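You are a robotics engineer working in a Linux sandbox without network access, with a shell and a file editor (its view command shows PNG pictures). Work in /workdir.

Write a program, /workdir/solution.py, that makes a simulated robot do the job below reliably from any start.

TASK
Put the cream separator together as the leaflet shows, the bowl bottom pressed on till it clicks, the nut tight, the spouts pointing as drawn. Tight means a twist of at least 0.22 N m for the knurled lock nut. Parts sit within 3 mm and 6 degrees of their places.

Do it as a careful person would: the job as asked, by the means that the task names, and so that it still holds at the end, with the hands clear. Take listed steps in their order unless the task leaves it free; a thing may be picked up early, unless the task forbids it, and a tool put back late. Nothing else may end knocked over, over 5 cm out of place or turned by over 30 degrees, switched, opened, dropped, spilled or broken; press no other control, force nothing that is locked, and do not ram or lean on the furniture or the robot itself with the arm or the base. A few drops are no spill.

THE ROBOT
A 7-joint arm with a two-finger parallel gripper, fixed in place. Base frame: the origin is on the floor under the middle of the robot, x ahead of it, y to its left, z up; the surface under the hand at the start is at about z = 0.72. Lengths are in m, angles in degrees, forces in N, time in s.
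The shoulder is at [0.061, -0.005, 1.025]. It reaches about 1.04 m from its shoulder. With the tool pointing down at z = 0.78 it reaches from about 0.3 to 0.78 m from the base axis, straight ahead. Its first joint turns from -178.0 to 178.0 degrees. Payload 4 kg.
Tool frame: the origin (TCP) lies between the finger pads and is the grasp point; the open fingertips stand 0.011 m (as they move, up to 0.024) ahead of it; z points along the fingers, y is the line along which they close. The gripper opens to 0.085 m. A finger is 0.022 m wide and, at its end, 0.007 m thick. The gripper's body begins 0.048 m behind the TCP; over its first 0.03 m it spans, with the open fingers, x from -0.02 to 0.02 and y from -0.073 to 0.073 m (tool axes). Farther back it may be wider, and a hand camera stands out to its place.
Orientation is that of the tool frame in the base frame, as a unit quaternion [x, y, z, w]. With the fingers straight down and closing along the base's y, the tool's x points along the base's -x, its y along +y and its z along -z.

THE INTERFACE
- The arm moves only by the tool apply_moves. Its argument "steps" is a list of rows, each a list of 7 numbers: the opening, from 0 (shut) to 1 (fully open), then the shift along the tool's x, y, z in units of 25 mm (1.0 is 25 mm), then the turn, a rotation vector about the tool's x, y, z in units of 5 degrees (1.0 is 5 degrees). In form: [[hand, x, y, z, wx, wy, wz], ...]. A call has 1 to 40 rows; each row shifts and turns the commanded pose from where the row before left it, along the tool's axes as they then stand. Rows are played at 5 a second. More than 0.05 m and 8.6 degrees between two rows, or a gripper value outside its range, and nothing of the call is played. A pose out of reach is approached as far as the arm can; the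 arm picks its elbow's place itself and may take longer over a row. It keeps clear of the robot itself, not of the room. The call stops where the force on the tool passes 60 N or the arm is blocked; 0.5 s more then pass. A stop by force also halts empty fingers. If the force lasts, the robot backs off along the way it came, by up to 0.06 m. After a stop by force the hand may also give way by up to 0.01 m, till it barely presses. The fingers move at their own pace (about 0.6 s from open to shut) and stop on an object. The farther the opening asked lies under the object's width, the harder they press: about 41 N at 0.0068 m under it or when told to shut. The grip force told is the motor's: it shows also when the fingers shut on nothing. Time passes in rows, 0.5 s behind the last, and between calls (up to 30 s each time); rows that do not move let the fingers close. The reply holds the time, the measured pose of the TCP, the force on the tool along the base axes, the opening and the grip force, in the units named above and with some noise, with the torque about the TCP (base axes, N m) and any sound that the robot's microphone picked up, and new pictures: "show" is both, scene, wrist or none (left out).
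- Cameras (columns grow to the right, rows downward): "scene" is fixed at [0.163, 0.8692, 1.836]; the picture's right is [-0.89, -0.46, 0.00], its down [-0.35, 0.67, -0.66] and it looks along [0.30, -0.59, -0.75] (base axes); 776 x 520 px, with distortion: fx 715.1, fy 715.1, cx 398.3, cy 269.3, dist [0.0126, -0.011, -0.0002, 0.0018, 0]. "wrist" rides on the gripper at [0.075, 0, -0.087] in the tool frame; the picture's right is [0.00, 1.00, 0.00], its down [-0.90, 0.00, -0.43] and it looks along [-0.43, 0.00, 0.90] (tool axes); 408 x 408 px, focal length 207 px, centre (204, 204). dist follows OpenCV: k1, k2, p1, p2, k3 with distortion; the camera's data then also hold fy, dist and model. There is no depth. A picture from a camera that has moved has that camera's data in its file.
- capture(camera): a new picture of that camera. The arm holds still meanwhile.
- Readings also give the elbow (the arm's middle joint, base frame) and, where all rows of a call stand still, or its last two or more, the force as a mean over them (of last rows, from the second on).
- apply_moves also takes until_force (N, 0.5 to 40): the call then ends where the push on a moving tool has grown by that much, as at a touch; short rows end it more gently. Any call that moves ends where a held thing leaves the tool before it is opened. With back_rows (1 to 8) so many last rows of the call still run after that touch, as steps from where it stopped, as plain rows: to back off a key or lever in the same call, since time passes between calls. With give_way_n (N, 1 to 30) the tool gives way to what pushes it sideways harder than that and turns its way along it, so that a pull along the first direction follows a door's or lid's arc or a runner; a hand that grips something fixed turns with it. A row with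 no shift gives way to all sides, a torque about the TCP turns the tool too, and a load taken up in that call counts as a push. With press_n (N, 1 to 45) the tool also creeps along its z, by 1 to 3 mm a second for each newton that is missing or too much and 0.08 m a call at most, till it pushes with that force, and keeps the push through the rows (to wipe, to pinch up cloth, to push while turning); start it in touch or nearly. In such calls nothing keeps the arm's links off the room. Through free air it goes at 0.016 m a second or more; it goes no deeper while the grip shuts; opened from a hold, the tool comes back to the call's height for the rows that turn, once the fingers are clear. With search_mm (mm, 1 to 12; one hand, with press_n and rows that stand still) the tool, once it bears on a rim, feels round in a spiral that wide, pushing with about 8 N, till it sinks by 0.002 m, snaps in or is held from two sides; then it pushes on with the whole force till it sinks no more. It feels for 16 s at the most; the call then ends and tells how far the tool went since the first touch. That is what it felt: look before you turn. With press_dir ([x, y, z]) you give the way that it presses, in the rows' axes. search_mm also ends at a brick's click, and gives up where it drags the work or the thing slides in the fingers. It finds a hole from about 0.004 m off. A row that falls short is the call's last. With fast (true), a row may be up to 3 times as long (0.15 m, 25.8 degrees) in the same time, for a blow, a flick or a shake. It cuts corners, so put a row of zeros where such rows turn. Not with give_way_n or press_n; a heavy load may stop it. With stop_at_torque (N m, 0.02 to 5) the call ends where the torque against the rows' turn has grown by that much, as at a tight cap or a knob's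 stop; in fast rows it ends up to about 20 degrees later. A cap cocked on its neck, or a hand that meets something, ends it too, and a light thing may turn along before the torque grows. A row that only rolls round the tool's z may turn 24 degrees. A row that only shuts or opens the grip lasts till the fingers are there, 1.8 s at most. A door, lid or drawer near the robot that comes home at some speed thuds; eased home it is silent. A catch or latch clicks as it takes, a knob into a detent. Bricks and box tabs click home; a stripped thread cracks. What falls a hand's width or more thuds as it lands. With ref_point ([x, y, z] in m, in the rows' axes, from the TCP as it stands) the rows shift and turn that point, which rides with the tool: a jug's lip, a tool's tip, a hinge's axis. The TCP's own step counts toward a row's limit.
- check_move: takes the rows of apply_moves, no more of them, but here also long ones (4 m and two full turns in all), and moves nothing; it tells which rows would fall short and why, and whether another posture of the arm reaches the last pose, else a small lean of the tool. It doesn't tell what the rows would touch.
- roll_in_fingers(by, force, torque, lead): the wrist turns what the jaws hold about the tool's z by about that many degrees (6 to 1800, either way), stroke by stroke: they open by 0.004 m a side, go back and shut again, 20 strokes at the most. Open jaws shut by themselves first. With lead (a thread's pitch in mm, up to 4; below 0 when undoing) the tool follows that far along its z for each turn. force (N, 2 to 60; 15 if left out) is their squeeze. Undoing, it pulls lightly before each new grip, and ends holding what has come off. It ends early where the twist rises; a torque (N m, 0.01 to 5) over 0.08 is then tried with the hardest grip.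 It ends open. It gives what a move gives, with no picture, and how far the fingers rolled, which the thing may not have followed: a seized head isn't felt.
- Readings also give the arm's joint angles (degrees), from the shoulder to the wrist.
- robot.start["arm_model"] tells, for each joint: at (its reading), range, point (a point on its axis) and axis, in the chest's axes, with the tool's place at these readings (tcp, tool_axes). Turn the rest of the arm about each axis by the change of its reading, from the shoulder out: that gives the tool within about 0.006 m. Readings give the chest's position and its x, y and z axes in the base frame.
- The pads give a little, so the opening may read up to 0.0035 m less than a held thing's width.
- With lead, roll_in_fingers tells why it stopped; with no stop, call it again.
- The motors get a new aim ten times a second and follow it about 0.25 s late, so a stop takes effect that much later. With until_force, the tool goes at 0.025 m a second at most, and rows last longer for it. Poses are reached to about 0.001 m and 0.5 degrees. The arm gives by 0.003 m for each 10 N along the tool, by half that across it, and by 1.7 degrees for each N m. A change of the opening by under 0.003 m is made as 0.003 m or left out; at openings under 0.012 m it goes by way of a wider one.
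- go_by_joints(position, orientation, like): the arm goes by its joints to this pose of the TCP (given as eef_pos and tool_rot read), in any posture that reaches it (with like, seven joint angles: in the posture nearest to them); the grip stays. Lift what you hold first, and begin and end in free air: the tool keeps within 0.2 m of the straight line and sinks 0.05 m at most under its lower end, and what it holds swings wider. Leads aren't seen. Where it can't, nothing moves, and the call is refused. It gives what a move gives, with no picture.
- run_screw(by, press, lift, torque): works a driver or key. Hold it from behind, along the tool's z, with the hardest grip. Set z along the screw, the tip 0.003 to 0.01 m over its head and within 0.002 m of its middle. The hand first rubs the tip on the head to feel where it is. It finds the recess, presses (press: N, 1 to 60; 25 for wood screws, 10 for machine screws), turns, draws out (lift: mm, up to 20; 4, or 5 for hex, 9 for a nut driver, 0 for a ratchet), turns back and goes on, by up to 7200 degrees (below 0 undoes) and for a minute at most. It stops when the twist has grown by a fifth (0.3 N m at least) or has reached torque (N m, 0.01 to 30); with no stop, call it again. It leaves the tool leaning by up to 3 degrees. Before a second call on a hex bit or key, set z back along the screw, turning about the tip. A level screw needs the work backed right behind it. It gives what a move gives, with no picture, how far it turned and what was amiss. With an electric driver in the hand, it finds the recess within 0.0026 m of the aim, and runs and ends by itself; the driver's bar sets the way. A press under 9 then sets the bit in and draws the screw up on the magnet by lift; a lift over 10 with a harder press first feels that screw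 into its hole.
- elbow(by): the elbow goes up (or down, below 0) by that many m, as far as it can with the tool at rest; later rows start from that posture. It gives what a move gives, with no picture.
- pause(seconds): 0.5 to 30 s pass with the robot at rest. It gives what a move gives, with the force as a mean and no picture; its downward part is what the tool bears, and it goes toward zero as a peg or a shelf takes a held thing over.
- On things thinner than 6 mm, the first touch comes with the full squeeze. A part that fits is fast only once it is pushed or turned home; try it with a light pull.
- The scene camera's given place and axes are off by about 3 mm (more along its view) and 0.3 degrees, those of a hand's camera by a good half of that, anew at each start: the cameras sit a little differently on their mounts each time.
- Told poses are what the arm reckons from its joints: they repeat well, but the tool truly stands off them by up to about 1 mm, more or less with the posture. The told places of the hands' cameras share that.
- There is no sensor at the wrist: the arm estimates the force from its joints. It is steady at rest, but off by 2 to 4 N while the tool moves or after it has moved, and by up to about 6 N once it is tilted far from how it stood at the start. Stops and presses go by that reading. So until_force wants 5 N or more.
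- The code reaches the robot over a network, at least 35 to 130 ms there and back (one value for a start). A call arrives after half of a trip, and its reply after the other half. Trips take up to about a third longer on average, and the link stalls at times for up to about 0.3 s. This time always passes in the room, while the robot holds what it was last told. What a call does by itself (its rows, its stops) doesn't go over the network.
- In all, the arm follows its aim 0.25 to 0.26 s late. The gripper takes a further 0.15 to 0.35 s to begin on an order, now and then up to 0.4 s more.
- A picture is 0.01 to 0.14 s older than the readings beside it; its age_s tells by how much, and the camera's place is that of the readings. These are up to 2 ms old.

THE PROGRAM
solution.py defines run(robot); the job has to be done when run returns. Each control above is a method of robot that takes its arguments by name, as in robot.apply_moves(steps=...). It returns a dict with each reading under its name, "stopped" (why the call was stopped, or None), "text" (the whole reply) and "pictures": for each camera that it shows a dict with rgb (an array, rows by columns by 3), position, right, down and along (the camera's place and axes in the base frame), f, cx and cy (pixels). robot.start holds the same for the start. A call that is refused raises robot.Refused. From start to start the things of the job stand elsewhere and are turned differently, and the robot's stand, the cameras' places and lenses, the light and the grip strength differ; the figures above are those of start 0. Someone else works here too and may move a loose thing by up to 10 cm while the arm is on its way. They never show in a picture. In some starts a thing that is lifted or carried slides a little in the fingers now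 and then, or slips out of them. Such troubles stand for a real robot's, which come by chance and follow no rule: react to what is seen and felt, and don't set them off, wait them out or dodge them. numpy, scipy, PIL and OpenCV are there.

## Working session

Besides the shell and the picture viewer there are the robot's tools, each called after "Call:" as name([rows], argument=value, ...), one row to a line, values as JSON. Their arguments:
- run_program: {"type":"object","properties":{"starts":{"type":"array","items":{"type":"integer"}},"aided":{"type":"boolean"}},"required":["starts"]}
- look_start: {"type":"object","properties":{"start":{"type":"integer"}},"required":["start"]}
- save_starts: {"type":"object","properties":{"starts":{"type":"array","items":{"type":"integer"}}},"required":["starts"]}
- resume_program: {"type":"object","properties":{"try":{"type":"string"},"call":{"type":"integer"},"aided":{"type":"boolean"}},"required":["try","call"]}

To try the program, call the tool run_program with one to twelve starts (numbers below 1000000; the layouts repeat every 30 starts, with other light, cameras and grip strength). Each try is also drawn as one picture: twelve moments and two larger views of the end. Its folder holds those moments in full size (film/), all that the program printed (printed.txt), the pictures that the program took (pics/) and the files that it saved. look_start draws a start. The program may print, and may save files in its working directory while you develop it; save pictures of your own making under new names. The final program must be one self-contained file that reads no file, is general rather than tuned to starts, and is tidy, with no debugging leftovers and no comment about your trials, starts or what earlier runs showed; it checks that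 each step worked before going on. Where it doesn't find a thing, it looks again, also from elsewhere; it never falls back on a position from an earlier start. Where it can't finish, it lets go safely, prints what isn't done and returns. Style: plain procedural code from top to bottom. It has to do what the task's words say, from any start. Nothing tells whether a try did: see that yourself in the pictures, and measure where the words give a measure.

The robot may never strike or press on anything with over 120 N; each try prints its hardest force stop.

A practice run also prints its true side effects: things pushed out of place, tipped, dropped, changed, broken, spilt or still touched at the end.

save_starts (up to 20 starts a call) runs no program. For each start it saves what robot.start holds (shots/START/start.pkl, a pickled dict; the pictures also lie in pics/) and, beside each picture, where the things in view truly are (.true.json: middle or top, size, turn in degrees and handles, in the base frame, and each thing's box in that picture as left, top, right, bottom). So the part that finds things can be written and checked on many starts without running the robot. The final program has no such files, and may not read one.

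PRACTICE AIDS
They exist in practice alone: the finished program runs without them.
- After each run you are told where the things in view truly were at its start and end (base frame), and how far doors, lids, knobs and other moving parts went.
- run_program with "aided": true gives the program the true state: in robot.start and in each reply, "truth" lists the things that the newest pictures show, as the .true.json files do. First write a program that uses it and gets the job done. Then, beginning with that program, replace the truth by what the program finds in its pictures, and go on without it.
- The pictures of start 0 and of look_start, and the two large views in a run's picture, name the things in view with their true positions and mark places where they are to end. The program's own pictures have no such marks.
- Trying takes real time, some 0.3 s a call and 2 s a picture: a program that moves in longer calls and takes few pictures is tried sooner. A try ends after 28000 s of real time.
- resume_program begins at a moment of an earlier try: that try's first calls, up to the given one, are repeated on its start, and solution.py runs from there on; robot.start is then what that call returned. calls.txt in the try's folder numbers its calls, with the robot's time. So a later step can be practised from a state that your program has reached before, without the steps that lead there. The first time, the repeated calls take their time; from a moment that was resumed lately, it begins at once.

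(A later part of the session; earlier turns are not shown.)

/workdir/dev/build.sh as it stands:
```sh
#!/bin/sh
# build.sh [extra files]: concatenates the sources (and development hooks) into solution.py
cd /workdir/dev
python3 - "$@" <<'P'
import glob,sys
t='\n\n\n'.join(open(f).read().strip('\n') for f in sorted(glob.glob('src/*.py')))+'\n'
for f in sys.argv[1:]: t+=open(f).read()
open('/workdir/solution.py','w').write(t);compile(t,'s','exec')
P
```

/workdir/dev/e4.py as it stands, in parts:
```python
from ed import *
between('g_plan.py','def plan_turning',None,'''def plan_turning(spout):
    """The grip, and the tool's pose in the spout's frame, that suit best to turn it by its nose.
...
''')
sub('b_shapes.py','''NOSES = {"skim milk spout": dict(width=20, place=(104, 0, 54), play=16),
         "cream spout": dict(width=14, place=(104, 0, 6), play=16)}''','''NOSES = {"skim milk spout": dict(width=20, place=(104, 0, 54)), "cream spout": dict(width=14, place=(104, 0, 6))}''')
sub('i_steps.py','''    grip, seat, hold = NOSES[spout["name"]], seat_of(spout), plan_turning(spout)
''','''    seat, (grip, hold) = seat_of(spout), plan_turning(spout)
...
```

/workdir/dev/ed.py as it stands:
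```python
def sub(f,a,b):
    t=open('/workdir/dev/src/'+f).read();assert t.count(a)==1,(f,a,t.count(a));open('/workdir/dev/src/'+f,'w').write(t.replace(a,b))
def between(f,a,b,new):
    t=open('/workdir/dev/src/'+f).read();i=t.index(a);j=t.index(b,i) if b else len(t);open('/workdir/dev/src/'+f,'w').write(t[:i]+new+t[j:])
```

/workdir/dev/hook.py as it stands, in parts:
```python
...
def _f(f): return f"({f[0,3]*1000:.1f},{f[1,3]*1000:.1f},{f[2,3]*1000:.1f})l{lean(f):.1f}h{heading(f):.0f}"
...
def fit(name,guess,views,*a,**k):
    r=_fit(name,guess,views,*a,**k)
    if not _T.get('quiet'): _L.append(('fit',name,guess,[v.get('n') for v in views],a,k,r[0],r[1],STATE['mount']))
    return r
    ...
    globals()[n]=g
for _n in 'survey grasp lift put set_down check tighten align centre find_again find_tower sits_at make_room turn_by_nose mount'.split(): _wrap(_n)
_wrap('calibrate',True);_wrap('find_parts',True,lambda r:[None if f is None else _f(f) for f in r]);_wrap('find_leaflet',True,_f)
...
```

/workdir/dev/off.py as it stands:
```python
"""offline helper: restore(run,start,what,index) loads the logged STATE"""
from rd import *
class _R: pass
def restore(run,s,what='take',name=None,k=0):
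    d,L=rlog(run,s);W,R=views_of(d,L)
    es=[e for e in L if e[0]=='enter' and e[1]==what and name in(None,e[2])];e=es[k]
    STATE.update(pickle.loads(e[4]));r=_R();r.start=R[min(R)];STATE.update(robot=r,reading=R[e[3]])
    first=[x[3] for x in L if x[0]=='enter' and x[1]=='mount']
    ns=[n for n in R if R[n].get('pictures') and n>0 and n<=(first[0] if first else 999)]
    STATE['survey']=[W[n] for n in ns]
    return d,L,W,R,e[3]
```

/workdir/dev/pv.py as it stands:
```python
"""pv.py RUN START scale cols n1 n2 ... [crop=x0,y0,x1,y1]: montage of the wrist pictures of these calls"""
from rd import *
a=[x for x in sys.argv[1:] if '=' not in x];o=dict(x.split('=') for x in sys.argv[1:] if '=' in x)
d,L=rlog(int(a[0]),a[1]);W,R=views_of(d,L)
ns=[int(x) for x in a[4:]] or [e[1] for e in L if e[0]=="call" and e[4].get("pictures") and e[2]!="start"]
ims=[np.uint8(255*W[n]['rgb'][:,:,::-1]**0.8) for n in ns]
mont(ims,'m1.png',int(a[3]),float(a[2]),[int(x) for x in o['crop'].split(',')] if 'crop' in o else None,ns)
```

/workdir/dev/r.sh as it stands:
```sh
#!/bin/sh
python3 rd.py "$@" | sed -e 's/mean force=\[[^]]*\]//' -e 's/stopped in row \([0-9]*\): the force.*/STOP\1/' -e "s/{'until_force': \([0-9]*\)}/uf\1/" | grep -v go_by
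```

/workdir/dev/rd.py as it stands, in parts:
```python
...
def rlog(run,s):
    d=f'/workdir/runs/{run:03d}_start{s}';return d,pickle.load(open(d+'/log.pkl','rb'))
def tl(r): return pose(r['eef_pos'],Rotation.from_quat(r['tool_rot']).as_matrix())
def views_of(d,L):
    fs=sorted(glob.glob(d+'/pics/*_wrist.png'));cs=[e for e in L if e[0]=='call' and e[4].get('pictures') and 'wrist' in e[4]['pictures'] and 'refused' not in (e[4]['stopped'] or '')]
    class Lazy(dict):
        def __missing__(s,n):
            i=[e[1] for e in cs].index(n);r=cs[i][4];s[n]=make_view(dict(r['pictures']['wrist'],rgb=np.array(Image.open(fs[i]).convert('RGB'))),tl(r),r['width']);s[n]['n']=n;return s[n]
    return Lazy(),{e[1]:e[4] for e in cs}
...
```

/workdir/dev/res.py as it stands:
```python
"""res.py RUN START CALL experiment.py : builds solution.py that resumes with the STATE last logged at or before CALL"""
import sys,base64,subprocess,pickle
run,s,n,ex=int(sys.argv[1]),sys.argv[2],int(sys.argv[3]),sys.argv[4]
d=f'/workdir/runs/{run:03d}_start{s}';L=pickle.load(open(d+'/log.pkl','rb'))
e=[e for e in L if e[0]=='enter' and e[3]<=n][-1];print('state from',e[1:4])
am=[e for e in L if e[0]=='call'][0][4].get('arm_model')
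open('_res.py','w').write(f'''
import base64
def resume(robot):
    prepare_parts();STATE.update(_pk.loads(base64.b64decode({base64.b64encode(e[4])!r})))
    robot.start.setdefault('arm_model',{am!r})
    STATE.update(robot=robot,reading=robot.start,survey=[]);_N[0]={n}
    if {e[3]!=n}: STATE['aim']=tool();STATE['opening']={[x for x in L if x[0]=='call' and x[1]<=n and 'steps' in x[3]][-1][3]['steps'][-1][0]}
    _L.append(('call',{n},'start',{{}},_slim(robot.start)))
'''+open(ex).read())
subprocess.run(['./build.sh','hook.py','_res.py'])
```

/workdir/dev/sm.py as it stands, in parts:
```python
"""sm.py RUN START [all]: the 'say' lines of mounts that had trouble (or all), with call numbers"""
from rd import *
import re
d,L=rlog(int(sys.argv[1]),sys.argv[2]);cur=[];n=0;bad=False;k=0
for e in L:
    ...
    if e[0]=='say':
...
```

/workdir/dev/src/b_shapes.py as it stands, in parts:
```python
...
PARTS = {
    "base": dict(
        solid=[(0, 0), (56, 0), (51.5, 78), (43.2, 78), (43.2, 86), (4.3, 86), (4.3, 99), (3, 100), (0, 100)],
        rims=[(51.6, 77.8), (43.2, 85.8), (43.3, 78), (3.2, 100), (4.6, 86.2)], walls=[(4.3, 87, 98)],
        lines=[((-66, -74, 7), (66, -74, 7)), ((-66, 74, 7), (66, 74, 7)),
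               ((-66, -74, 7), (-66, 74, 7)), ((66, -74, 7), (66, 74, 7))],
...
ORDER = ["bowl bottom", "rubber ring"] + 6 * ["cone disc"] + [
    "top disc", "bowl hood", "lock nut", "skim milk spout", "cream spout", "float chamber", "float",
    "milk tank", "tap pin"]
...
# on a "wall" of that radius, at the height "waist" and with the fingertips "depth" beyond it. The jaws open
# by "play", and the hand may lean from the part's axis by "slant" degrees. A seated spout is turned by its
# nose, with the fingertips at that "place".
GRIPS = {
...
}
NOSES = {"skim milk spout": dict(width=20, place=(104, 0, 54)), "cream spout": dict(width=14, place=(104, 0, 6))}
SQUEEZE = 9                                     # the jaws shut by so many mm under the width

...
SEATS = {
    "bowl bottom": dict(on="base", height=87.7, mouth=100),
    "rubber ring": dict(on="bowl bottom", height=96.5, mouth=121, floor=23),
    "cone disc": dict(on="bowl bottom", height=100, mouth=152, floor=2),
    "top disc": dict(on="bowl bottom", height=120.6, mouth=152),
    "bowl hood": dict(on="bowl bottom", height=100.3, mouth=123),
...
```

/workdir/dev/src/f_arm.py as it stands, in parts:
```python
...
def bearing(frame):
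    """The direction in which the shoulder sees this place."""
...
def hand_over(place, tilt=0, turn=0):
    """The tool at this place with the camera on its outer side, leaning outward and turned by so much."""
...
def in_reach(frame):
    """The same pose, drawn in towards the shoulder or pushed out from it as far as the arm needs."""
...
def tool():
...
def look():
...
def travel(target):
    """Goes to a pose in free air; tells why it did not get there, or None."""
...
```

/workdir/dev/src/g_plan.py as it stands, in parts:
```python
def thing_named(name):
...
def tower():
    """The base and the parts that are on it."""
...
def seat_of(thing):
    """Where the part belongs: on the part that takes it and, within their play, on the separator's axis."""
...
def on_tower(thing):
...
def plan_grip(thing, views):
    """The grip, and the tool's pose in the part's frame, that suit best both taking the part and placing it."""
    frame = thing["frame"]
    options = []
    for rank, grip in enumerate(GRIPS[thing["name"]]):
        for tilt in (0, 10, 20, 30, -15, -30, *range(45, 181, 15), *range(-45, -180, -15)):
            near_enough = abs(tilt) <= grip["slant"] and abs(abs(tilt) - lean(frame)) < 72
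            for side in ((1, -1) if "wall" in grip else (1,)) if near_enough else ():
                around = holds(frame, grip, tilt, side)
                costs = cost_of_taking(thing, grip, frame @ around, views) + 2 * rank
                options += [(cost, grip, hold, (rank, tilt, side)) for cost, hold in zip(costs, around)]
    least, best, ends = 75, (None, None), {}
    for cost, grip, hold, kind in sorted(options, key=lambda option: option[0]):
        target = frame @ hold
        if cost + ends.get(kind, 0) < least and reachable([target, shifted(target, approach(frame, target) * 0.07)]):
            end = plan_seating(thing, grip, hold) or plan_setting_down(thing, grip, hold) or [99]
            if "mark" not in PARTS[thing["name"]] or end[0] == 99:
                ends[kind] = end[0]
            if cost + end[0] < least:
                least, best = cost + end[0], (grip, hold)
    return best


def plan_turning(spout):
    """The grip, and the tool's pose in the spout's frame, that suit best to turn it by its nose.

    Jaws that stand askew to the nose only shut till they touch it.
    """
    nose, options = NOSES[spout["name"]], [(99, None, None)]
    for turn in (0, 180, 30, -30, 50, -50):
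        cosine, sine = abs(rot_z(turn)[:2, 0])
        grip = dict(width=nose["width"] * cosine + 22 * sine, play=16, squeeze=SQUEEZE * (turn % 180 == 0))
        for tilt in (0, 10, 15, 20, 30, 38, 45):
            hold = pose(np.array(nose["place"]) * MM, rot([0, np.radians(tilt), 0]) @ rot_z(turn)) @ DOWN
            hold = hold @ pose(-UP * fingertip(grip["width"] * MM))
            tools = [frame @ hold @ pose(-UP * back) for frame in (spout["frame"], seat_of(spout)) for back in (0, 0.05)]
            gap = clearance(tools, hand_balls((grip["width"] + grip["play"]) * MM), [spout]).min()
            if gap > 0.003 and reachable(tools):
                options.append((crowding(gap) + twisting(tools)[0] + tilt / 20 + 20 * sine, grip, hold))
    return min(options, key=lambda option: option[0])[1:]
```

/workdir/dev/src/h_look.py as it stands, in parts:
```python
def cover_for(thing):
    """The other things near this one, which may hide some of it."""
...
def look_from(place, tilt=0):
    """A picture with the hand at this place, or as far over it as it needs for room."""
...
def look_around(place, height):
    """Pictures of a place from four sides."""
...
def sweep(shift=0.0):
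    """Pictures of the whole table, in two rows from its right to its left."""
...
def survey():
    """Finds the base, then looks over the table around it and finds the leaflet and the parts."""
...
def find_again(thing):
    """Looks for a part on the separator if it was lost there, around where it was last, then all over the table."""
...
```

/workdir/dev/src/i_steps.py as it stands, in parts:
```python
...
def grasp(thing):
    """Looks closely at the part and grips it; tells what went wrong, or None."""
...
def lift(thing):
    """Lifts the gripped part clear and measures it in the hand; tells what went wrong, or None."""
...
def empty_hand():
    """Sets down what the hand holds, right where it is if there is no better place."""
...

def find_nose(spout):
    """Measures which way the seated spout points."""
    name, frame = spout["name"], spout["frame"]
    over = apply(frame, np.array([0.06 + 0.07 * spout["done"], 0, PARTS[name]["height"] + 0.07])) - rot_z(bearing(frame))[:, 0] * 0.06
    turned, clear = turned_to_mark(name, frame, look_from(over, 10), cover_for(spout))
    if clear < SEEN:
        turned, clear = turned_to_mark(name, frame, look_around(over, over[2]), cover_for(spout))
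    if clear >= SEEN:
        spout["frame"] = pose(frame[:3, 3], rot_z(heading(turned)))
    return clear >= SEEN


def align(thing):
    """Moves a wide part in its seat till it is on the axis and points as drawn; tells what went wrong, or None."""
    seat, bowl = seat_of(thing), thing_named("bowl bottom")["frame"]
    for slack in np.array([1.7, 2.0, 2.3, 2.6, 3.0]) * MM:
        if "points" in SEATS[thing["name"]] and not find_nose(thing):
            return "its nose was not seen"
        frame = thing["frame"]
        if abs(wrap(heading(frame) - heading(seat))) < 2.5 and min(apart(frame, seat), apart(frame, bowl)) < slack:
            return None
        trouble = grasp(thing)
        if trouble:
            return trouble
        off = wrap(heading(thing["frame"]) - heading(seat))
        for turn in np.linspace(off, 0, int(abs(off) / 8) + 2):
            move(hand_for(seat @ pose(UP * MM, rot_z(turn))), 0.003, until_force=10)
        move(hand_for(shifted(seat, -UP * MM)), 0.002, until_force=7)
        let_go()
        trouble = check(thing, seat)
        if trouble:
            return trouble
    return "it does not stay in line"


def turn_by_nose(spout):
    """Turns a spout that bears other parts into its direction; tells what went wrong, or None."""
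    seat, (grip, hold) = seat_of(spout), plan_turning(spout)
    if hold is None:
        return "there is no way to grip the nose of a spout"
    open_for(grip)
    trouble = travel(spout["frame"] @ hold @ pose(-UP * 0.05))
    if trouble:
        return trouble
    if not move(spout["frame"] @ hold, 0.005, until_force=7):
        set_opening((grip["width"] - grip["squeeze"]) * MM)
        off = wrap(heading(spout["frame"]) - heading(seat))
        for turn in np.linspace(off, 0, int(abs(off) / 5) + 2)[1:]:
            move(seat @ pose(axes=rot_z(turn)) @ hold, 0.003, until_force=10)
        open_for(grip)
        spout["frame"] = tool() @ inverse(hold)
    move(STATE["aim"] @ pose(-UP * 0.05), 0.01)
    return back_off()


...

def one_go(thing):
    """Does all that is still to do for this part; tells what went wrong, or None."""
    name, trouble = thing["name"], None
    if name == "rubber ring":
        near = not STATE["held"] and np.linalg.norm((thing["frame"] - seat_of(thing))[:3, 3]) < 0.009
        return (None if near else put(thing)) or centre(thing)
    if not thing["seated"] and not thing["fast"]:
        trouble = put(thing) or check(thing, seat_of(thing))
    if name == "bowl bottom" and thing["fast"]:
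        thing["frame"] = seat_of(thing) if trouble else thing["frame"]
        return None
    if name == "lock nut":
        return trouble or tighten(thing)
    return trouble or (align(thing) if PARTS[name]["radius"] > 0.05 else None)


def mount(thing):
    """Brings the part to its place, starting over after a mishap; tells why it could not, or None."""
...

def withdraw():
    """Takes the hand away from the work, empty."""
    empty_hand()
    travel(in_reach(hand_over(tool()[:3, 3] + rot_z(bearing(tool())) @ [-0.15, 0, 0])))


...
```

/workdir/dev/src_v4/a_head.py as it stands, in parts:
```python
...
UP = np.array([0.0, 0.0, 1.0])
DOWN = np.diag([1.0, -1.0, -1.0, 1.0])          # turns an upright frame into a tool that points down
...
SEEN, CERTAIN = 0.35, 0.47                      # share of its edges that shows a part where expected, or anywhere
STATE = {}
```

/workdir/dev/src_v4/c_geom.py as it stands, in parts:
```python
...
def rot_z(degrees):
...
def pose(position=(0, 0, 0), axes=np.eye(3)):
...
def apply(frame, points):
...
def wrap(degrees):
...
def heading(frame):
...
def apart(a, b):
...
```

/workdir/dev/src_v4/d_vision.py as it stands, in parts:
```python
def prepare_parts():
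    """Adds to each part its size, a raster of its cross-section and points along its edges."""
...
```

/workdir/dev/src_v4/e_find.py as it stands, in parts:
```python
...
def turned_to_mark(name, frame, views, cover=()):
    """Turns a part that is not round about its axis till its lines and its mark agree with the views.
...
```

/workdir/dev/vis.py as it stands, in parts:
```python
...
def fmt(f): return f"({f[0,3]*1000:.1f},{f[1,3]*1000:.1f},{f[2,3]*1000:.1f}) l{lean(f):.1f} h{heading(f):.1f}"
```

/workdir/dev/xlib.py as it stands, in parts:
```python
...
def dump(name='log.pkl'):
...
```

```bash
cd /workdir/dev; python3 - <<'E'
from rd import *
d,L=rlog(30,58);last=None
for e in L:
    if e[0]=='say' and 'turn_by' in e[1]: print(e[1][:60])
    if e[0]=='call' and e[4].get('truth'):
        v=[(t['centre'][:2],t['yaw']) for t in e[4]['truth'] if 'spout' in t['name'] or t['name']=='milk tank']
        if v!=last and len(v)==3 and e[1]<570: print(e[1],*v,fmt(tl(e[4])@DOWN),np.round(e[4]['ft_force']).tolist(),round(e[4]['width']*1000));last=v
E
```

```text
480 ([0.593, 0.097], 158.0) ([0.547, 0.065], -90.0) ([0.581, 0.064], 110.0) (580.1,65.7,1063.5) l0.0 h12.6 [1.0, 1.0, -1.0] 34
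495 ([0.591, 0.098], 163.0) ([0.547, 0.063], -86.0) ([0.581, 0.064], 115.0) (613.4,172.3,874.6) l19.9 h72.4 [2.0, -2.0, -0.0] 23
496 ([0.588, 0.099], 167.0) ([0.547, 0.06], -82.0) ([0.581, 0.064], 119.0) (605.7,174.5,874.7) l19.7 h76.6 [2.0, -2.0, 1.0] 23
497 ([0.585, 0.099], 171.0) ([0.548, 0.057], -77.0) ([0.581, 0.064], 123.0) (596.5,176.1,874.4) l20.0 h81.4 [2.0, -2.0, 1.0] 23
498 ([0.583, 0.1], 176.0) ([0.548, 0.055], -73.0) ([0.581, 0.064], 128.0) (588.4,177.1,874.6) l19.8 h85.6 [2.0, -3.0, 0.0] 23
499 ([0.58, 0.099], -180.0) ([0.55, 0.052], -68.0) ([0.581, 0.064], 132.0) (579.3,177.4,875.0) l19.9 h90.2 [2.0, -2.0, 0.0] 23
500 ([0.58, 0.1], -180.0) ([0.55, 0.052], -68.0) ([0.581, 0.064], 132.0) (579.6,177.8,875.1) l19.9 h90.2 [1.0, -0.0, 0.0] 36
turn_by_nose skim milk spout -> None cpu 0.4
514 ([0.578, 0.102], -177.0) ([0.549, 0.057], -63.0) ([0.577, 0.075], 135.0) (479.2,21.8,898.6) l15.3 h-128.2 [1.0, -4.0, 2.0] 25
515 ([0.584, 0.099], 177.0) ([0.55, 0.055], -73.0) ([0.583, 0.063], 125.0) (474.5,30.9,897.8) l15.1 h-131.9 [1.0, -2.0, -0.0] 29
516 ([0.588, 0.098], 170.0) ([0.551, 0.058], -78.0) ([0.584, 0.063], 119.0) (472.5,39.2,898.0) l15.1 h-136.5 [-1.0, -4.0, 0.0] 28
517 ([0.588, 0.1], 169.0) ([0.55, 0.062], -78.0) ([0.582, 0.071], 119.0) (470.7,43.9,898.1) l15.1 h-142.4 [0.0, -2.0, 1.0] 25
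518 ([0.59, 0.099], 165.0) ([0.549, 0.065], -85.0) ([0.581, 0.067], 110.0) (469.1,56.8,898.2) l15.0 h-147.9 [2.0, -3.0, 1.0] 26
519 ([0.592, 0.096], 162.0) ([0.549, 0.063], -87.0) ([0.582, 0.063], 110.0) (468.6,59.8,899.1) l15.0 h-151.7 [1.0, -2.0, 1.0] 33
520 ([0.592, 0.097], 163.0) ([0.549, 0.064], -87.0) ([0.582, 0.065], 109.0) (469.8,59.7,898.1) l15.0 h-150.8 [-0.0, -2.0, 1.0] 39
turn_by_nose cream spout -> None cpu 0.3
536 ([0.591, 0.097], 164.0) ([0.549, 0.064], -86.0) ([0.582, 0.065], 110.0) (613.9,173.5,874.8) l19.9 h72.4 [-1.0, -1.0, 1.0] 23
537 ([0.588, 0.097], 168.0) ([0.549, 0.06], -82.0) ([0.581, 0.064], 114.0) (604.9,174.8,874.9) l20.0 h77.0 [1.0, -0.0, 1.0] 23
538 ([0.586, 0.097], 172.0) ([0.549, 0.058], -77.0) ([0.582, 0.064], 118.0) (596.7,176.4,874.9) l19.8 h81.4 [1.0, -0.0, 2.0] 23
539 ([0.584, 0.097], 176.0) ([0.55, 0.056], -73.0) ([0.582, 0.064], 122.0) (588.6,177.1,874.8) l20.1 h85.7 [0.0, -0.0, 1.0] 23
540 ([0.581, 0.098], -179.0) ([0.551, 0.053], -69.0) ([0.582, 0.064], 127.0) (580.2,177.6,875.0) l19.9 h90.1 [1.0, 4.0, -0.0] 23
541 ([0.581, 0.098], -179.0) ([0.551, 0.054], -69.0) ([0.582, 0.064], 127.0) (579.8,177.4,875.2) l19.9 h90.1 [1.0, 2.0, 1.0] 36
turn_by_nose skim milk spout -> None cpu 0.4
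555 ([0.582, 0.099], 180.0) ([0.551, 0.055], -69.0) ([0.582, 0.066], 127.0) (474.7,25.7,898.2) l15.0 h-132.7 [2.0, -1.0, 0.0] 25
556 ([0.582, 0.099], -180.0) ([0.551, 0.054], -70.0) ([0.582, 0.064], 129.0) (474.3,25.9,899.2) l14.9 h-135.7 [-1.0, -3.0, 0.0] 27
557 ([0.587, 0.101], 171.0) ([0.55, 0.065], -77.0) ([0.582, 0.078], 121.0) (471.4,48.4,898.8) l14.9 h-144.4 [1.0, -0.0, -0.0] 27
558 ([0.588, 0.102], 168.0) ([0.548, 0.068], -79.0) ([0.58, 0.078], 116.0) (471.7,53.1,899.1) l15.2 h-149.7 [1.0, -8.0, 5.0] 22
559 ([0.589, 0.102], 166.0) ([0.548, 0.07], -82.0) ([0.58, 0.082], 113.0) (468.8,57.2,896.3) l14.9 h-145.4 [-1.0, -6.0, 3.0] 25
560 ([0.591, 0.102], 163.0) ([0.548, 0.072], -86.0) ([0.58, 0.082], 109.0) (467.9,64.9,896.4) l15.0 h-149.2 [-2.0, -8.0, 4.0] 25
561 ([0.592, 0.098], 163.0) ([0.55, 0.064], -86.0) ([0.584, 0.066], 109.0) (467.6,63.8,896.1) l14.9 h-149.8 [1.0, -2.0, -1.0] 40
562 ([0.592, 0.098], 163.0) ([0.549, 0.065], -87.0) ([0.583, 0.067], 108.0) (456.1,68.3,943.5) l14.9 h-148.4 [0.0, -2.0, -1.0] 40
turn_by_nose cream spout -> None cpu 0.3
turn_by_nose skim milk spout -> None cpu 0.4
turn_by_nose cream spout -> None cpu 0.3
```

```bash
cd /workdir/dev; cat > e5.py <<'E'
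from ed import *
between('g_plan.py','\n\ndef plan_turning',None,'')
sub('b_shapes.py','''NOSES = {"skim milk spout": dict(width=20, place=(104, 0, 54)), "cream spout": dict(width=14, place=(104, 0, 6))}
''','')
sub('b_shapes.py',''' A seated spout is turned by its
# nose, with the fingertips at that "place".''','')
between('i_steps.py','def turn_by_nose','def one_go','')
between('i_steps.py','def find_nose','def align','''def misturn(thing):
    """By how many degrees the part is turned out of the direction that is drawn for it."""
    return wrap(heading(thing["frame"]) - heading(seat_of(thing)))


def find_nose(spout):
    """Measures which way the seated spout points, from all sides if in doubt; tells whether its nose was seen."""
    name, frame = spout["name"], spout["frame"]
    over = apply(frame, np.array([0.13 if spout["done"] else 0.06, 0, PARTS[name]["height"] + 0.07]))
    over -= rot_z(bearing(frame))[:, 0] * 0.06
    turned, clear = turned_to_mark(name, frame, look_from(over, 10), cover_for(spout))
    if clear < SEEN or abs(wrap(heading(turned) - heading(frame))) > 4:
        turned, clear = turned_to_mark(name, frame, look_around(over, over[2]), cover_for(spout))
    if clear >= SEEN:
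        spout["frame"] = pose(frame[:3, 3], rot_z(heading(turned)))
    return clear >= SEEN


''')
sub('i_steps.py','''        frame = thing["frame"]
        if abs(wrap(heading(frame) - heading(seat))) < 2.5 and min(apart(frame, seat), apart(frame, bowl)) < slack:
''','''        if abs(misturn(thing)) < 2.5 and min(apart(thing["frame"], seat), apart(thing["frame"], bowl)) < slack:
''')
sub('i_steps.py','''        off = wrap(heading(thing["frame"]) - heading(seat))
        for turn in np.linspace(off, 0, int(abs(off) / 8) + 2):''','''        for turn in np.linspace(misturn(thing), 0, int(abs(misturn(thing)) / 8) + 2):''')
between('i_steps.py','def withdraw',None,'''def take_off(thing):
    """Takes the topmost part off the separator and sets it down; tells what went wrong, or None."""
    thing["done"] = False
    for _ in range(5):
        grasp(thing) or lift(thing)
        empty_hand()
        if not find_again(thing) or not on_tower(thing):
            return None
    return "it could not be taken off"


def keep_spouts():
    """Takes the separator apart again down to a spout that has been turned; tells what went wrong, or None."""
    for spout in tower()[:-1]:
        if "points" in SEATS.get(spout["name"], {}) and find_nose(spout) and abs(misturn(spout)) > 4.5:
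            print(f"{spout['name']}: it has been turned")
            STATE["setbacks"] += 1
            trouble = "the spouts do not stay as drawn" if STATE["setbacks"] > 3 else None
            while not trouble and tower()[-1] is not spout:
                trouble = take_off(tower()[-1])
            spout.update(done=False, seated=True)
            return trouble
    return None


def run(robot):
    prepare_parts()
    things = [dict(name=name, frame=None, seated=False, fast=False, done=name == "base", tried=[])
              for name in ["base"] + ORDER]
    STATE.update(robot=robot, reading=robot.start, things=things, racks=[], mount=np.eye(4), leaflet=None,
                 held=None, opening=1.0, sounds="", setbacks=0)
    STATE["aim"] = tool()
    trouble = survey()
    while not trouble and len(tower()) < len(things):
        trouble = mount(things[len(tower())]) or keep_spouts()
    empty_hand()
    travel(in_reach(hand_over(tool()[:3, 3] + rot_z(bearing(tool())) @ [-0.15, 0, 0])))
    left = [thing["name"] for thing in things if not thing["done"]]
    print(f"Not done: {', '.join(left)} ({trouble})." if trouble else "The separator is put together.")
''')
E
python3 e5.py; sed -i "s/make_room turn_by_nose mount'/make_room take_off mount'/" hook.py; cat > x2.py <<'E'
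def run(robot):
    resume(robot)
    try:
        STATE["setbacks"]=0;things=STATE["things"]
        thing_named("tap pin")["done"]=True
        STATE["survey"]=sweep()
        trouble=keep_spouts()
        while not trouble and len(tower()) < len(things):
            trouble = mount(things[len(tower())]) or keep_spouts()
        print(trouble);empty_hand();look()
    finally: _pk.dump(_L,open('log.pkl','wb'))
E
python3 res.py 28 58 480 x2.py; tail -c 300 src/g_plan.py
```

```text
state from ('sits_at', 'tap pin', 480)
nd = plan_seating(thing, grip, hold) or plan_setting_down(thing, grip, hold) or [99]
            if "mark" not in PARTS[thing["name"]] or end[0] == 99:
                ends[kind] = end[0]
            if cost + end[0] < least:
                least, best = cost + end[0], (grip, hold)
    return best
```

Call:
resume_program(try="028_start58", call=480, aided=true)

```text
start 58: the program ran to its end; ended at 1536 s after 343 calls; force stops 0; side effects: none; picture: runs/031_start58/film.png
truly, at the start (base frame, m): separator base middle [0.58, 0.065, 0.77], turned -90.0 degrees; rubber ring middle [0.432, 0.313, 0.737], turned -88.0 degrees; cone disc middle [0.429, 0.394, 0.743], turned -88.0 degrees; cone disc middle [0.516, 0.235, 0.743], turned -88.0 degrees; cone disc middle [0.513, 0.316, 0.743], turned -88.0 degrees; cone disc middle [0.51, 0.397, 0.743], turned -88.0 degrees; cone disc middle [0.598, 0.238, 0.743], turned -88.0 degrees; cone disc middle [0.595, 0.319, 0.743], turned -88.0 degrees; top disc middle [0.62, 0.521, 0.735], turned -144.0 degrees; bowl hood middle [0.431, 0.083, 0.743], turned 11.0 degrees; skim milk spout middle [0.476, -0.136, 0.765], turned -90.0 degrees; cream spout middle [0.408, -0.371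, 0.741], turned 178.0 degrees; float chamber middle [0.752, -0.081, 0.741], turned -175.0 degrees; float middle [0.682, 0.437, 0.735], turned -67.0 degrees; milk tank middle [0.64, -0.363, 0.768], turned 72.0 degrees; tap pin middle [0.466, 0.466, 0.776], turned -88.0 degrees
truly, at the end (base frame, m): separator base middle [0.581, 0.065, 0.77], turned -90.0 degrees; skim milk spout middle [0.58, 0.098, 0.836], turned 180.0 degrees; cream spout middle [0.547, 0.065, 0.882], turned -90.0 degrees; float chamber middle [0.58, 0.065, 0.907], turned -53.0 degrees; milk tank middle [0.58, 0.065, 0.959], turned 154.0 degrees; tap pin middle [0.579, 0.065, 0.974], turned -80.0 degrees; grey draining board middle [0.546, -0.228, 0.723], turned -90.0 degrees; green draining board middle [0.553, 0.344, 0.736], turned -88.0 degrees
skim milk spout: it has been turned
None
```

View /workdir/runs/031_start58/film.png

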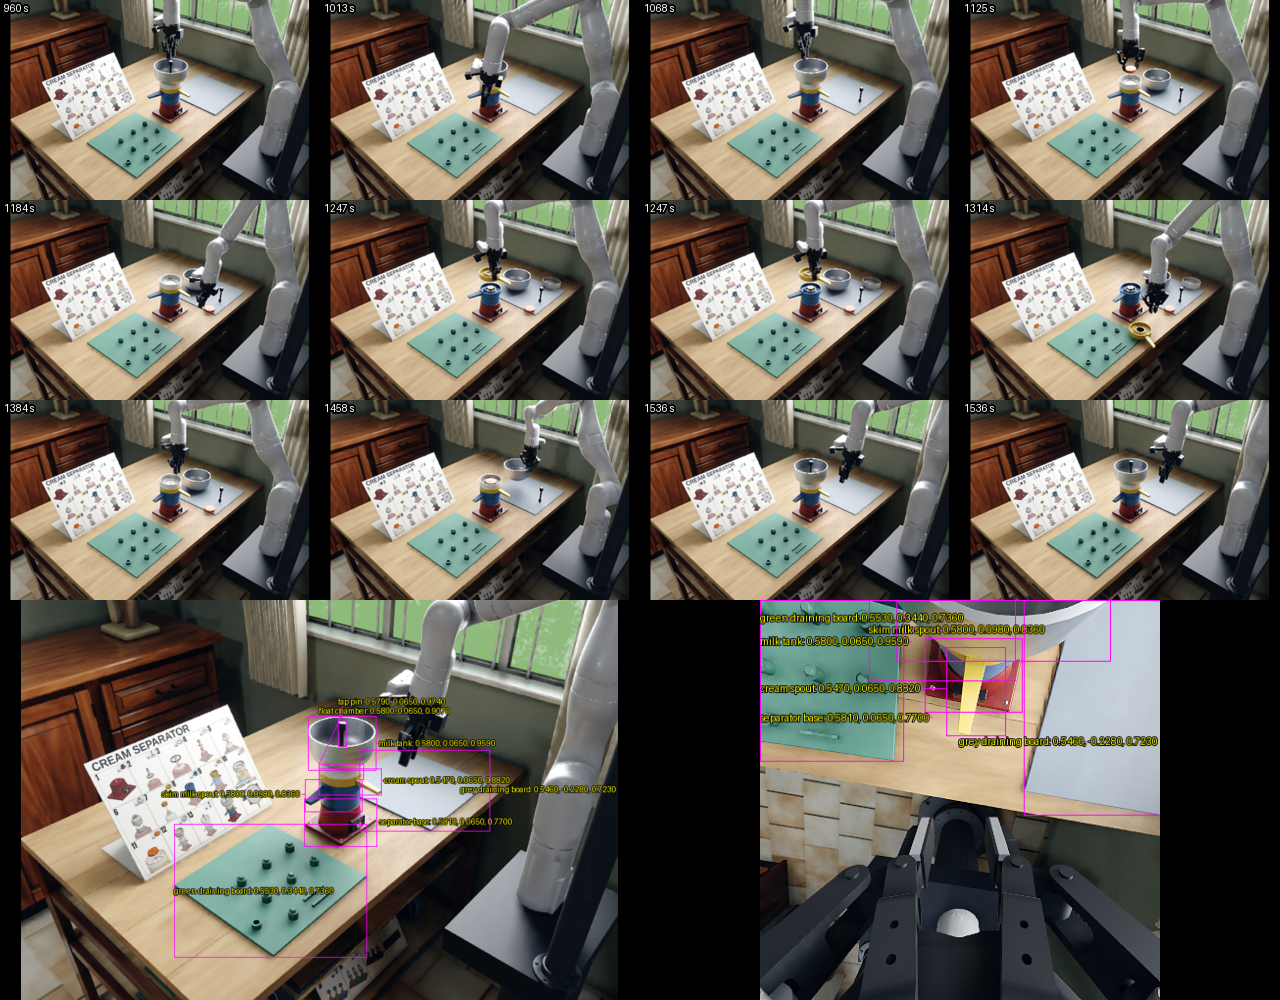

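```bash
cd /workdir/dev; cat > x3.py <<'E'
def run(robot):
    resume(robot)
    try:
        STATE["setbacks"]=0;things=STATE["things"]
        STATE["survey"]=sweep()
        th=things[len(tower())]
        # pick the flat disc several times, setting it down in other places in between
        for k in range(4):
            t=grasp(th) or lift(th); print(k,t,_f(th["frame"]),STATE["reading"]["width"])
            empty_hand(); find_again(th); print(_f(th["frame"]))
        print(mount(th)); print(mount(things[len(tower())]))
        empty_hand();look()
    finally: _pk.dump(_L,open('log.pkl','wb'))
E
python3 res.py 28 38 336 x3.py
```

```text
state from ('grasp', 'cone disc', 336)
```

Call:
resume_program(try="028_start38", call=336, aided=true)

```text
start 38: the program ran to its end; ended at 1995 s after 564 calls; force stops 0; side effects: none; picture: runs/032_start38/film.png
truly, at the start (base frame, m): separator base middle [0.53, 0.065, 0.77], turned -90.0 degrees; rubber ring middle [0.383, 0.331, 0.737], turned -88.0 degrees; cone disc middle [0.38, 0.412, 0.743], turned -88.0 degrees; cone disc middle [0.467, 0.254, 0.743], turned -88.0 degrees; cone disc middle [0.464, 0.335, 0.743], turned -88.0 degrees; cone disc middle [0.461, 0.416, 0.743], turned -88.0 degrees; cone disc middle [0.549, 0.257, 0.743], turned -88.0 degrees; cone disc middle [0.546, 0.338, 0.743], turned -88.0 degrees; top disc middle [0.66, 0.453, 0.738], turned -130.0 degrees; bowl hood middle [0.37, 0.05, 0.743], turned 22.0 degrees; skim milk spout middle [0.445, -0.121, 0.765], turned -89.0 degrees; cream spout middle [0.418, -0.274, 0.741], turned -179.0 degrees; float chamber middle [0.618, -0.117, 0.744], turned -89.0 degrees; float middle [0.495, 0.519, 0.735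], turned 89.0 degrees; milk tank middle [0.628, -0.311, 0.768], turned -171.0 degrees; tap pin middle [0.417, 0.485, 0.776], turned -88.0 degrees
truly, at the end (base frame, m): separator base middle [0.53, 0.065, 0.77], turned -90.0 degrees; rubber ring middle [0.53, 0.065, 0.818], turned -168.0 degrees; cone disc middle [0.53, 0.065, 0.839], turned 180.0 degrees; cone disc middle [0.531, 0.065, 0.849], turned 138.0 degrees; cone disc middle [0.53, 0.065, 0.832], turned -104.0 degrees; cone disc middle [0.529, 0.065, 0.836], turned -139.0 degrees; cone disc middle [0.53, 0.065, 0.825], turned -101.0 degrees; cone disc middle [0.531, 0.065, 0.829], turned -128.0 degrees; top disc middle [0.66, 0.453, 0.738], turned -130.0 degrees; bowl hood middle [0.37, 0.05, 0.743], turned 22.0 degrees; skim milk spout middle [0.445, -0.121, 0.765], turned -89.0 degrees; cream spout middle [0.418, -0.274, 0.741], turned -179.0 degrees; float chamber middle [0.682, -0.084, 0.742], turned -65.0 degrees; float middle [0.495, 0.519, 0.735], turned 89.0 degrees; milk tank middle [0.628, -0.311, 0.768], turned -171.0 degrees; tap pin middle [0.417, 0.485, 0.776], turned -88.0 degrees
0 the fingers missed it (471.7,167.6,720.0)l0.0h0 0.06
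(473.2,168.3,719.3)l2.6h-0
1 None (474.9,169.1,790.0)l0.2h0 0.0408
(566.1,182.1,729.9)l0.5h0
2 None (566.0,179.7,788.3)l13.5h0 0.0488
(381.7,167.6,730.1)l1.6h0
3 None (381.2,169.7,787.7)l14.8h-0 0.0484
(382.3,168.3,729.9)l0.1h0
cone disc: it did not go into its seat
cone disc: it does not sit right
cone disc: there is no way to grip it
cone disc: there is no way to grip it
cone disc: the fingers missed it
cone disc: there is no way to grip it
cone disc: there is no way to grip it
cone disc: there is no way to grip it
cone disc: there is no way to grip it
cone disc: there is no way to grip it
cone disc: there is no way to grip it
cone disc: there is no way to grip it
cone disc: there is no way to grip it
cone disc: there is no way to grip it
cone disc: there is no way to grip it
cone disc: there is no way to grip it
there is no way to grip it
cone disc: there is no way to grip it
cone disc: there is no way to grip it
cone disc: there is no way to grip it
cone disc: there is no way to grip it
cone disc: there is no way to grip it
cone disc: there is no way to grip it
cone disc: there is no way to grip it
cone disc: there is no way to grip it
cone disc: there is no way to grip it
cone disc: there is no way to grip it
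cone disc: there is no way to grip it
cone disc: there is no way to grip it
cone disc: there is no way to grip it
cone disc: there is no way to grip it
cone disc: there is no way to grip it
cone disc: there is no way to grip it
there is no way to grip it
```

```bash
cd /workdir/dev; python3 - <<'E'
from rd import *
d,L=rlog(32,38);n=0;k=0;g=''
for e in L:
    if e[0]=='call': n=e[1]
    if e[0]=='say' and e[1].startswith('plan_grip'): g=e[1][20:70]
    if e[0]=='say' and e[1].split()[0] in('grasp','lift','put','check','set_down','make_room') and k<22: k+=1;print(n,e[1][:60],g if e[1].startswith('grasp') else '')
E
```

```text
364 grasp cone disc -> the fingers missed it cpu 1.4 -> w50 d2.2 (-0.0,0.0,19.7)l0.0h120 cpu 0.6
382 grasp cone disc -> None cpu 1.4 -> w50 d2.2 (-0.0,0.0,19.7)l0.0h100 cpu 0.6
385 lift cone disc -> None cpu 0.1 
404 grasp cone disc -> None cpu 1.4 -> w50 d8 (-0.0,-0.0,13.9)l0.0h80 cpu 0.6
407 lift cone disc -> None cpu 0.0 
410 set_down cone disc -> it was set down to be taken anew cpu 0 
428 grasp cone disc -> None cpu 1.3 -> w50 d8 (-0.0,0.0,13.9)l0.0h-70 cpu 0.6
431 lift cone disc -> None cpu 0.1 
434 set_down cone disc -> it was set down to be taken anew cpu 0 
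452 grasp cone disc -> None cpu 1.3 -> w50 d8 (0.0,0.0,13.9)l0.0h-110 cpu 0.6
455 lift cone disc -> None cpu 0.1 
467 put cone disc -> it did not go into its seat cpu 1.7 
477 put cone disc -> None cpu 0.2 
492 check cone disc -> it does not sit right cpu 0.5 
510 grasp cone disc -> there is no way to grip it cpu 1.0 -> None cpu 1.0
510 put cone disc -> there is no way to grip it cpu 1.0 
519 grasp float chamber -> None cpu 0.7 ber -> w4 d11 (26.5,45.9,39.5)l0.0h150 cpu 0.2
522 lift float chamber -> None cpu 0.1 
527 set_down float chamber -> it was set down to be taken anew c 
528 make_room cone disc -> None cpu 1.4 
562 grasp cone disc -> there is no way to grip it cpu 1.1 -> None cpu 1.1
562 put cone disc -> there is no way to grip it cpu 1.1 
```

```bash
cd /workdir/dev; ./r.sh 32 38 360 364 | grep -v fit | cut -c1-120; ./r.sh 32 38 380 410 | grep -v "fit\|cand" | cut -c1-120;  python3 - <<'E'
from rd import *
d,L=rlog(32,38);last=None
for e in L:
    if e[0]=='call' and e[4].get('truth') and e[1]<511:
        v=[(t['centre'],t['tilt']) for t in e[4]['truth'] if t['name']=='cone disc' and (abs(t['centre'][0]-0.53)+abs(t['centre'][1]-0.065)>0.004 or t['centre'][2]>0.841)]
        if v and v!=last: print(e[1],*v,end='; ');last=v
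E
python3 pv.py 32 38 1.2 3 385 407 455 458 460 480 | tail -1
```

```text
360 apply t686 (471.5,167.3,740.1) l0.3 h120.1 F[0, 0, 1] w60.4/0 uf7 
361 apply t688 (473.5,168.0,746.3) l0.4 h120.1 F[0, 0, 2] w41.2/1  stopped in row 2: the held thing left the tool; the c
362 apply t690 (473.7,168.0,745.2) l0.4 h120.1 F[0, 0, 1] w60.0/0   
363 apply t691 (474.2,168.5,762.4) l0.2 h120.1 F[1, 0, 0] w60.0/0  
364 apply t691 (471.2,167.7,756.0) l0.1 h120.1 F[1, 1, 3] w60.0/0  
  # grasp cone disc -> the fingers missed it cpu 1.4
380 apply t731 (473.3,168.3,756.3) l0.1 h100.0 F[2, 0, 2] w60.0/0  
381 apply t732 (474.0,168.1,738.8) l0.1 h100.0 F[2, -1, 3] w60.0/0 uf7 
382 apply t734 (474.4,168.4,741.4) l0.2 h100.0 F[1, -1, 6] w48.4/25   
  # grasp cone disc -> None cpu 1.4
383 apply t736 (474.4,168.4,772.2) l0.2 h100.0 F[0, -1, -1] w48.4/25 uf20 
384 apply t737 (475.3,169.1,811.9) l0.2 h100.0 F[0, 0, 1] w48.4/25  
  # lift cone disc -> None cpu 0.1
386 apply t739 (475.1,169.1,811.5) l0.2 h100.0 F[0, 0, 0] w60.4/0   
387 apply t741 (475.2,168.4,851.3) l0.2 h100.0 F[0, 0, 1] w60.4/0  
388 apply t742 (474.8,168.3,851.1) l0.2 h100.0 F[0, 0, 0] w85.2/0   
  # find_again cone disc -> True cpu 10.3
  # plan_grip cone disc -> w50 d8 (0.0,0.1,13.9)l0.0h80 cpu 0.6
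397 apply t768 (399.2,246.0,930.2) l10.0 h36.5 F[1, -1, 0] w60.4/0   
  # plan_grip cone disc -> w50 d8 (-0.0,-0.0,13.9)l0.0h80 cpu 0.6
400 apply t774 (566.5,181.2,770.9) l0.0 h80.0 F[1, 1, 2] w60.4/0  
402 apply t776 (565.9,181.2,764.1) l0.0 h80.0 F[2, 0, 2] w60.4/0  
403 apply t778 (566.2,181.1,741.1) l0.2 h80.0 F[1, 1, 1] w60.4/0 uf7 
404 apply t779 (566.1,181.2,741.2) l0.2 h80.0 F[1, 2, 2] w49.6/33   
  # grasp cone disc -> None cpu 1.4
405 apply t781 (565.7,180.9,771.9) l0.0 h80.0 F[0, -1, 1] w49.6/34 uf20 
406 apply t782 (566.4,181.4,812.0) l0.0 h80.0 F[0, 1, 0] w48.8/31  
  # lift cone disc -> None cpu 0.0
  # plan_setting_down cone disc -> (14.5, '(379.8,165.8,728.0)l0.0h-60') cpu 0.3
409 apply t790 (386.6,168.6,750.1) l13.5 h19.7 F[2, 0, 2] w48.8/30 uf7 
410 apply t792 (386.4,168.5,750.0) l13.5 h19.7 F[1, 0, 2] w60.0/0   
  # set_down cone disc -> it was set down to be taken anew cpu 0.3
336 ([0.472, 0.168, 0.725], 0); 361 ([0.474, 0.169, 0.725], 0); 383 ([0.474, 0.169, 0.756], 0); 384 ([0.475, 0.169, 0.796], 0); 385 ([0.468, 0.168, 0.777], 26); 386 ([0.567, 0.183, 0.725], 180); 404 ([0.566, 0.183, 0.725], 180); 405 ([0.566, 0.183, 0.756], 180); 406 ([0.567, 0.183, 0.796], 180); 407 ([0.566, 0.183, 0.796], 180); 408 ([0.384, 0.168, 0.795], 166); 409 ([0.384, 0.168, 0.735], 167); 428 ([0.382, 0.168, 0.725], 180); 429 ([0.382, 0.168, 0.756], 180); 430 ([0.382, 0.168, 0.796], 180); 432 ([0.384, 0.169, 0.795], 165); 433 ([0.384, 0.169, 0.735], 165); 434 ([0.383, 0.168, 0.725], 180); 452 ([0.382, 0.169, 0.726], 179); 453 ([0.382, 0.169, 0.756], 179); 454 ([0.382, 0.169, 0.796], 179); 455 ([0.382, 0.169, 0.795], 179); 456 ([0.383, 0.169, 0.885], 179); 457 ([0.506, 0.064, 0.911], 179); 459 ([0.533, 0.065, 0.902], 166); 461 ([0.534, 0.065, 0.894], 166); 462 ([0.534, 0.066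, 0.881], 166); 463 ([0.533, 0.065, 0.877], 150); 466 ([0.532, 0.065, 0.877], 152); 468 ([0.532, 0.065, 0.917], 152); 469 ([0.507, 0.064, 0.924], 151); 470 ([0.507, 0.064, 0.923], 151); 471 ([0.531, 0.065, 0.893], 176); 473 ([0.531, 0.065, 0.885], 176); 474 ([0.531, 0.065, 0.881], 179); 475 ([0.531, 0.065, 0.849], 180); 476 ([0.531, 0.065, 0.853], 180); 477 ([0.531, 0.065, 0.849], 180); 
```

```bash
cd /workdir/dev; cat > t40.py <<'E'
from off import *
def test(run,s,k):
    d,L=rlog(run,s);W,R=views_of(d,L)
    i=[j for j,e in enumerate(L) if e[0]=='enter' and e[1]=='find_again' and e[2]=='cone disc'][k]
    j=next(j for j in range(i,len(L)) if L[j][0]=='say' and L[j][1].startswith('find_again'))
    ns=[e[1] for e in L[i:j] if e[0]=='call' and e[1] in R][-4:]
    e=next(e for e in L[j:] if e[0]=='enter');STATE.update(pickle.loads(e[4]));th=STATE['things'][len(tower())]
    views=[W[n] for n in ns];f=th['frame']
    t=min((t for t in R[ns[-1]]['truth'] if t['name']=='cone disc'),key=lambda t:np.linalg.norm(np.array(t['centre'])-f[:3,3]))
    other=f@pose(UP*0.0018)@DOWN
    print(run,k,'true',t['tilt'],*[f"| {fmt(r[0])} q{r[1]:.2f} in{r[2]:.2f}" for r in (fit('cone disc',g,views,1,1,2) for g in (f,other))])
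    print('    ',[x[1][22:150] for x in L[i:j] if x[0]=='say' and x[1].startswith('cand')][-1])
for k in range(4): test(32,38,k)
for k in range(2): test(28,38,k)
E
python3 t40.py; python3 sm.py 28 39 all | sed -n 4p | cut -c1-100; python3 pv.py 32 38 1.2 4 390 392 394 396
```

```text
32 0 true 0 | (473.2,168.3,719.3) l2.7 h-0.0 q0.72 in0.77 | (473.3,168.3,721.2) l178.0 h62.5 q0.57 in0.07
     > [(0.36, '(465.3,64.5,760.1)l101.3h-1'), (0.34, '(375.2,43.1,750.9)l157.0h-100'), (0.29, '(616.9,47.1,737.3)l97.8h-8')] cpu 2.7
32 1 true 180 | (566.1,182.0,729.9) l0.6 h0.0 q0.62 in0.15 | (566.1,182.1,731.6) l179.3 h48.8 q0.73 in0.50
     > [(0.73, '(566.1,182.1,731.6)l179.3h-139'), (0.39, '(465.9,63.7,766.9)l105.2h-2'), (0.3, '(376.6,49.7,749.6)l156.9h-4')] cpu 2.
* mount cone disc -> None | 77:plan_grip>w50 d8 (-0.0,-0.0,13.9)l0.0h-150 | 81:plan_grip>w50 d8 (0.0Traceback (most recent call last):
  File "/workdir/dev/t40.py", line 13, in <module>
    for k in range(4): test(32,38,k)
                       ~~~~^^^^^^^^^
  File "/workdir/dev/t40.py", line 9, in test
    t=min((t for t in R[ns[-1]]['truth'] if t['name']=='cone disc'),key=lambda t:np.linalg.norm(np.array(t['centre'])-f[:3,3]))
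ValueError: min() iterable argument is empty
```

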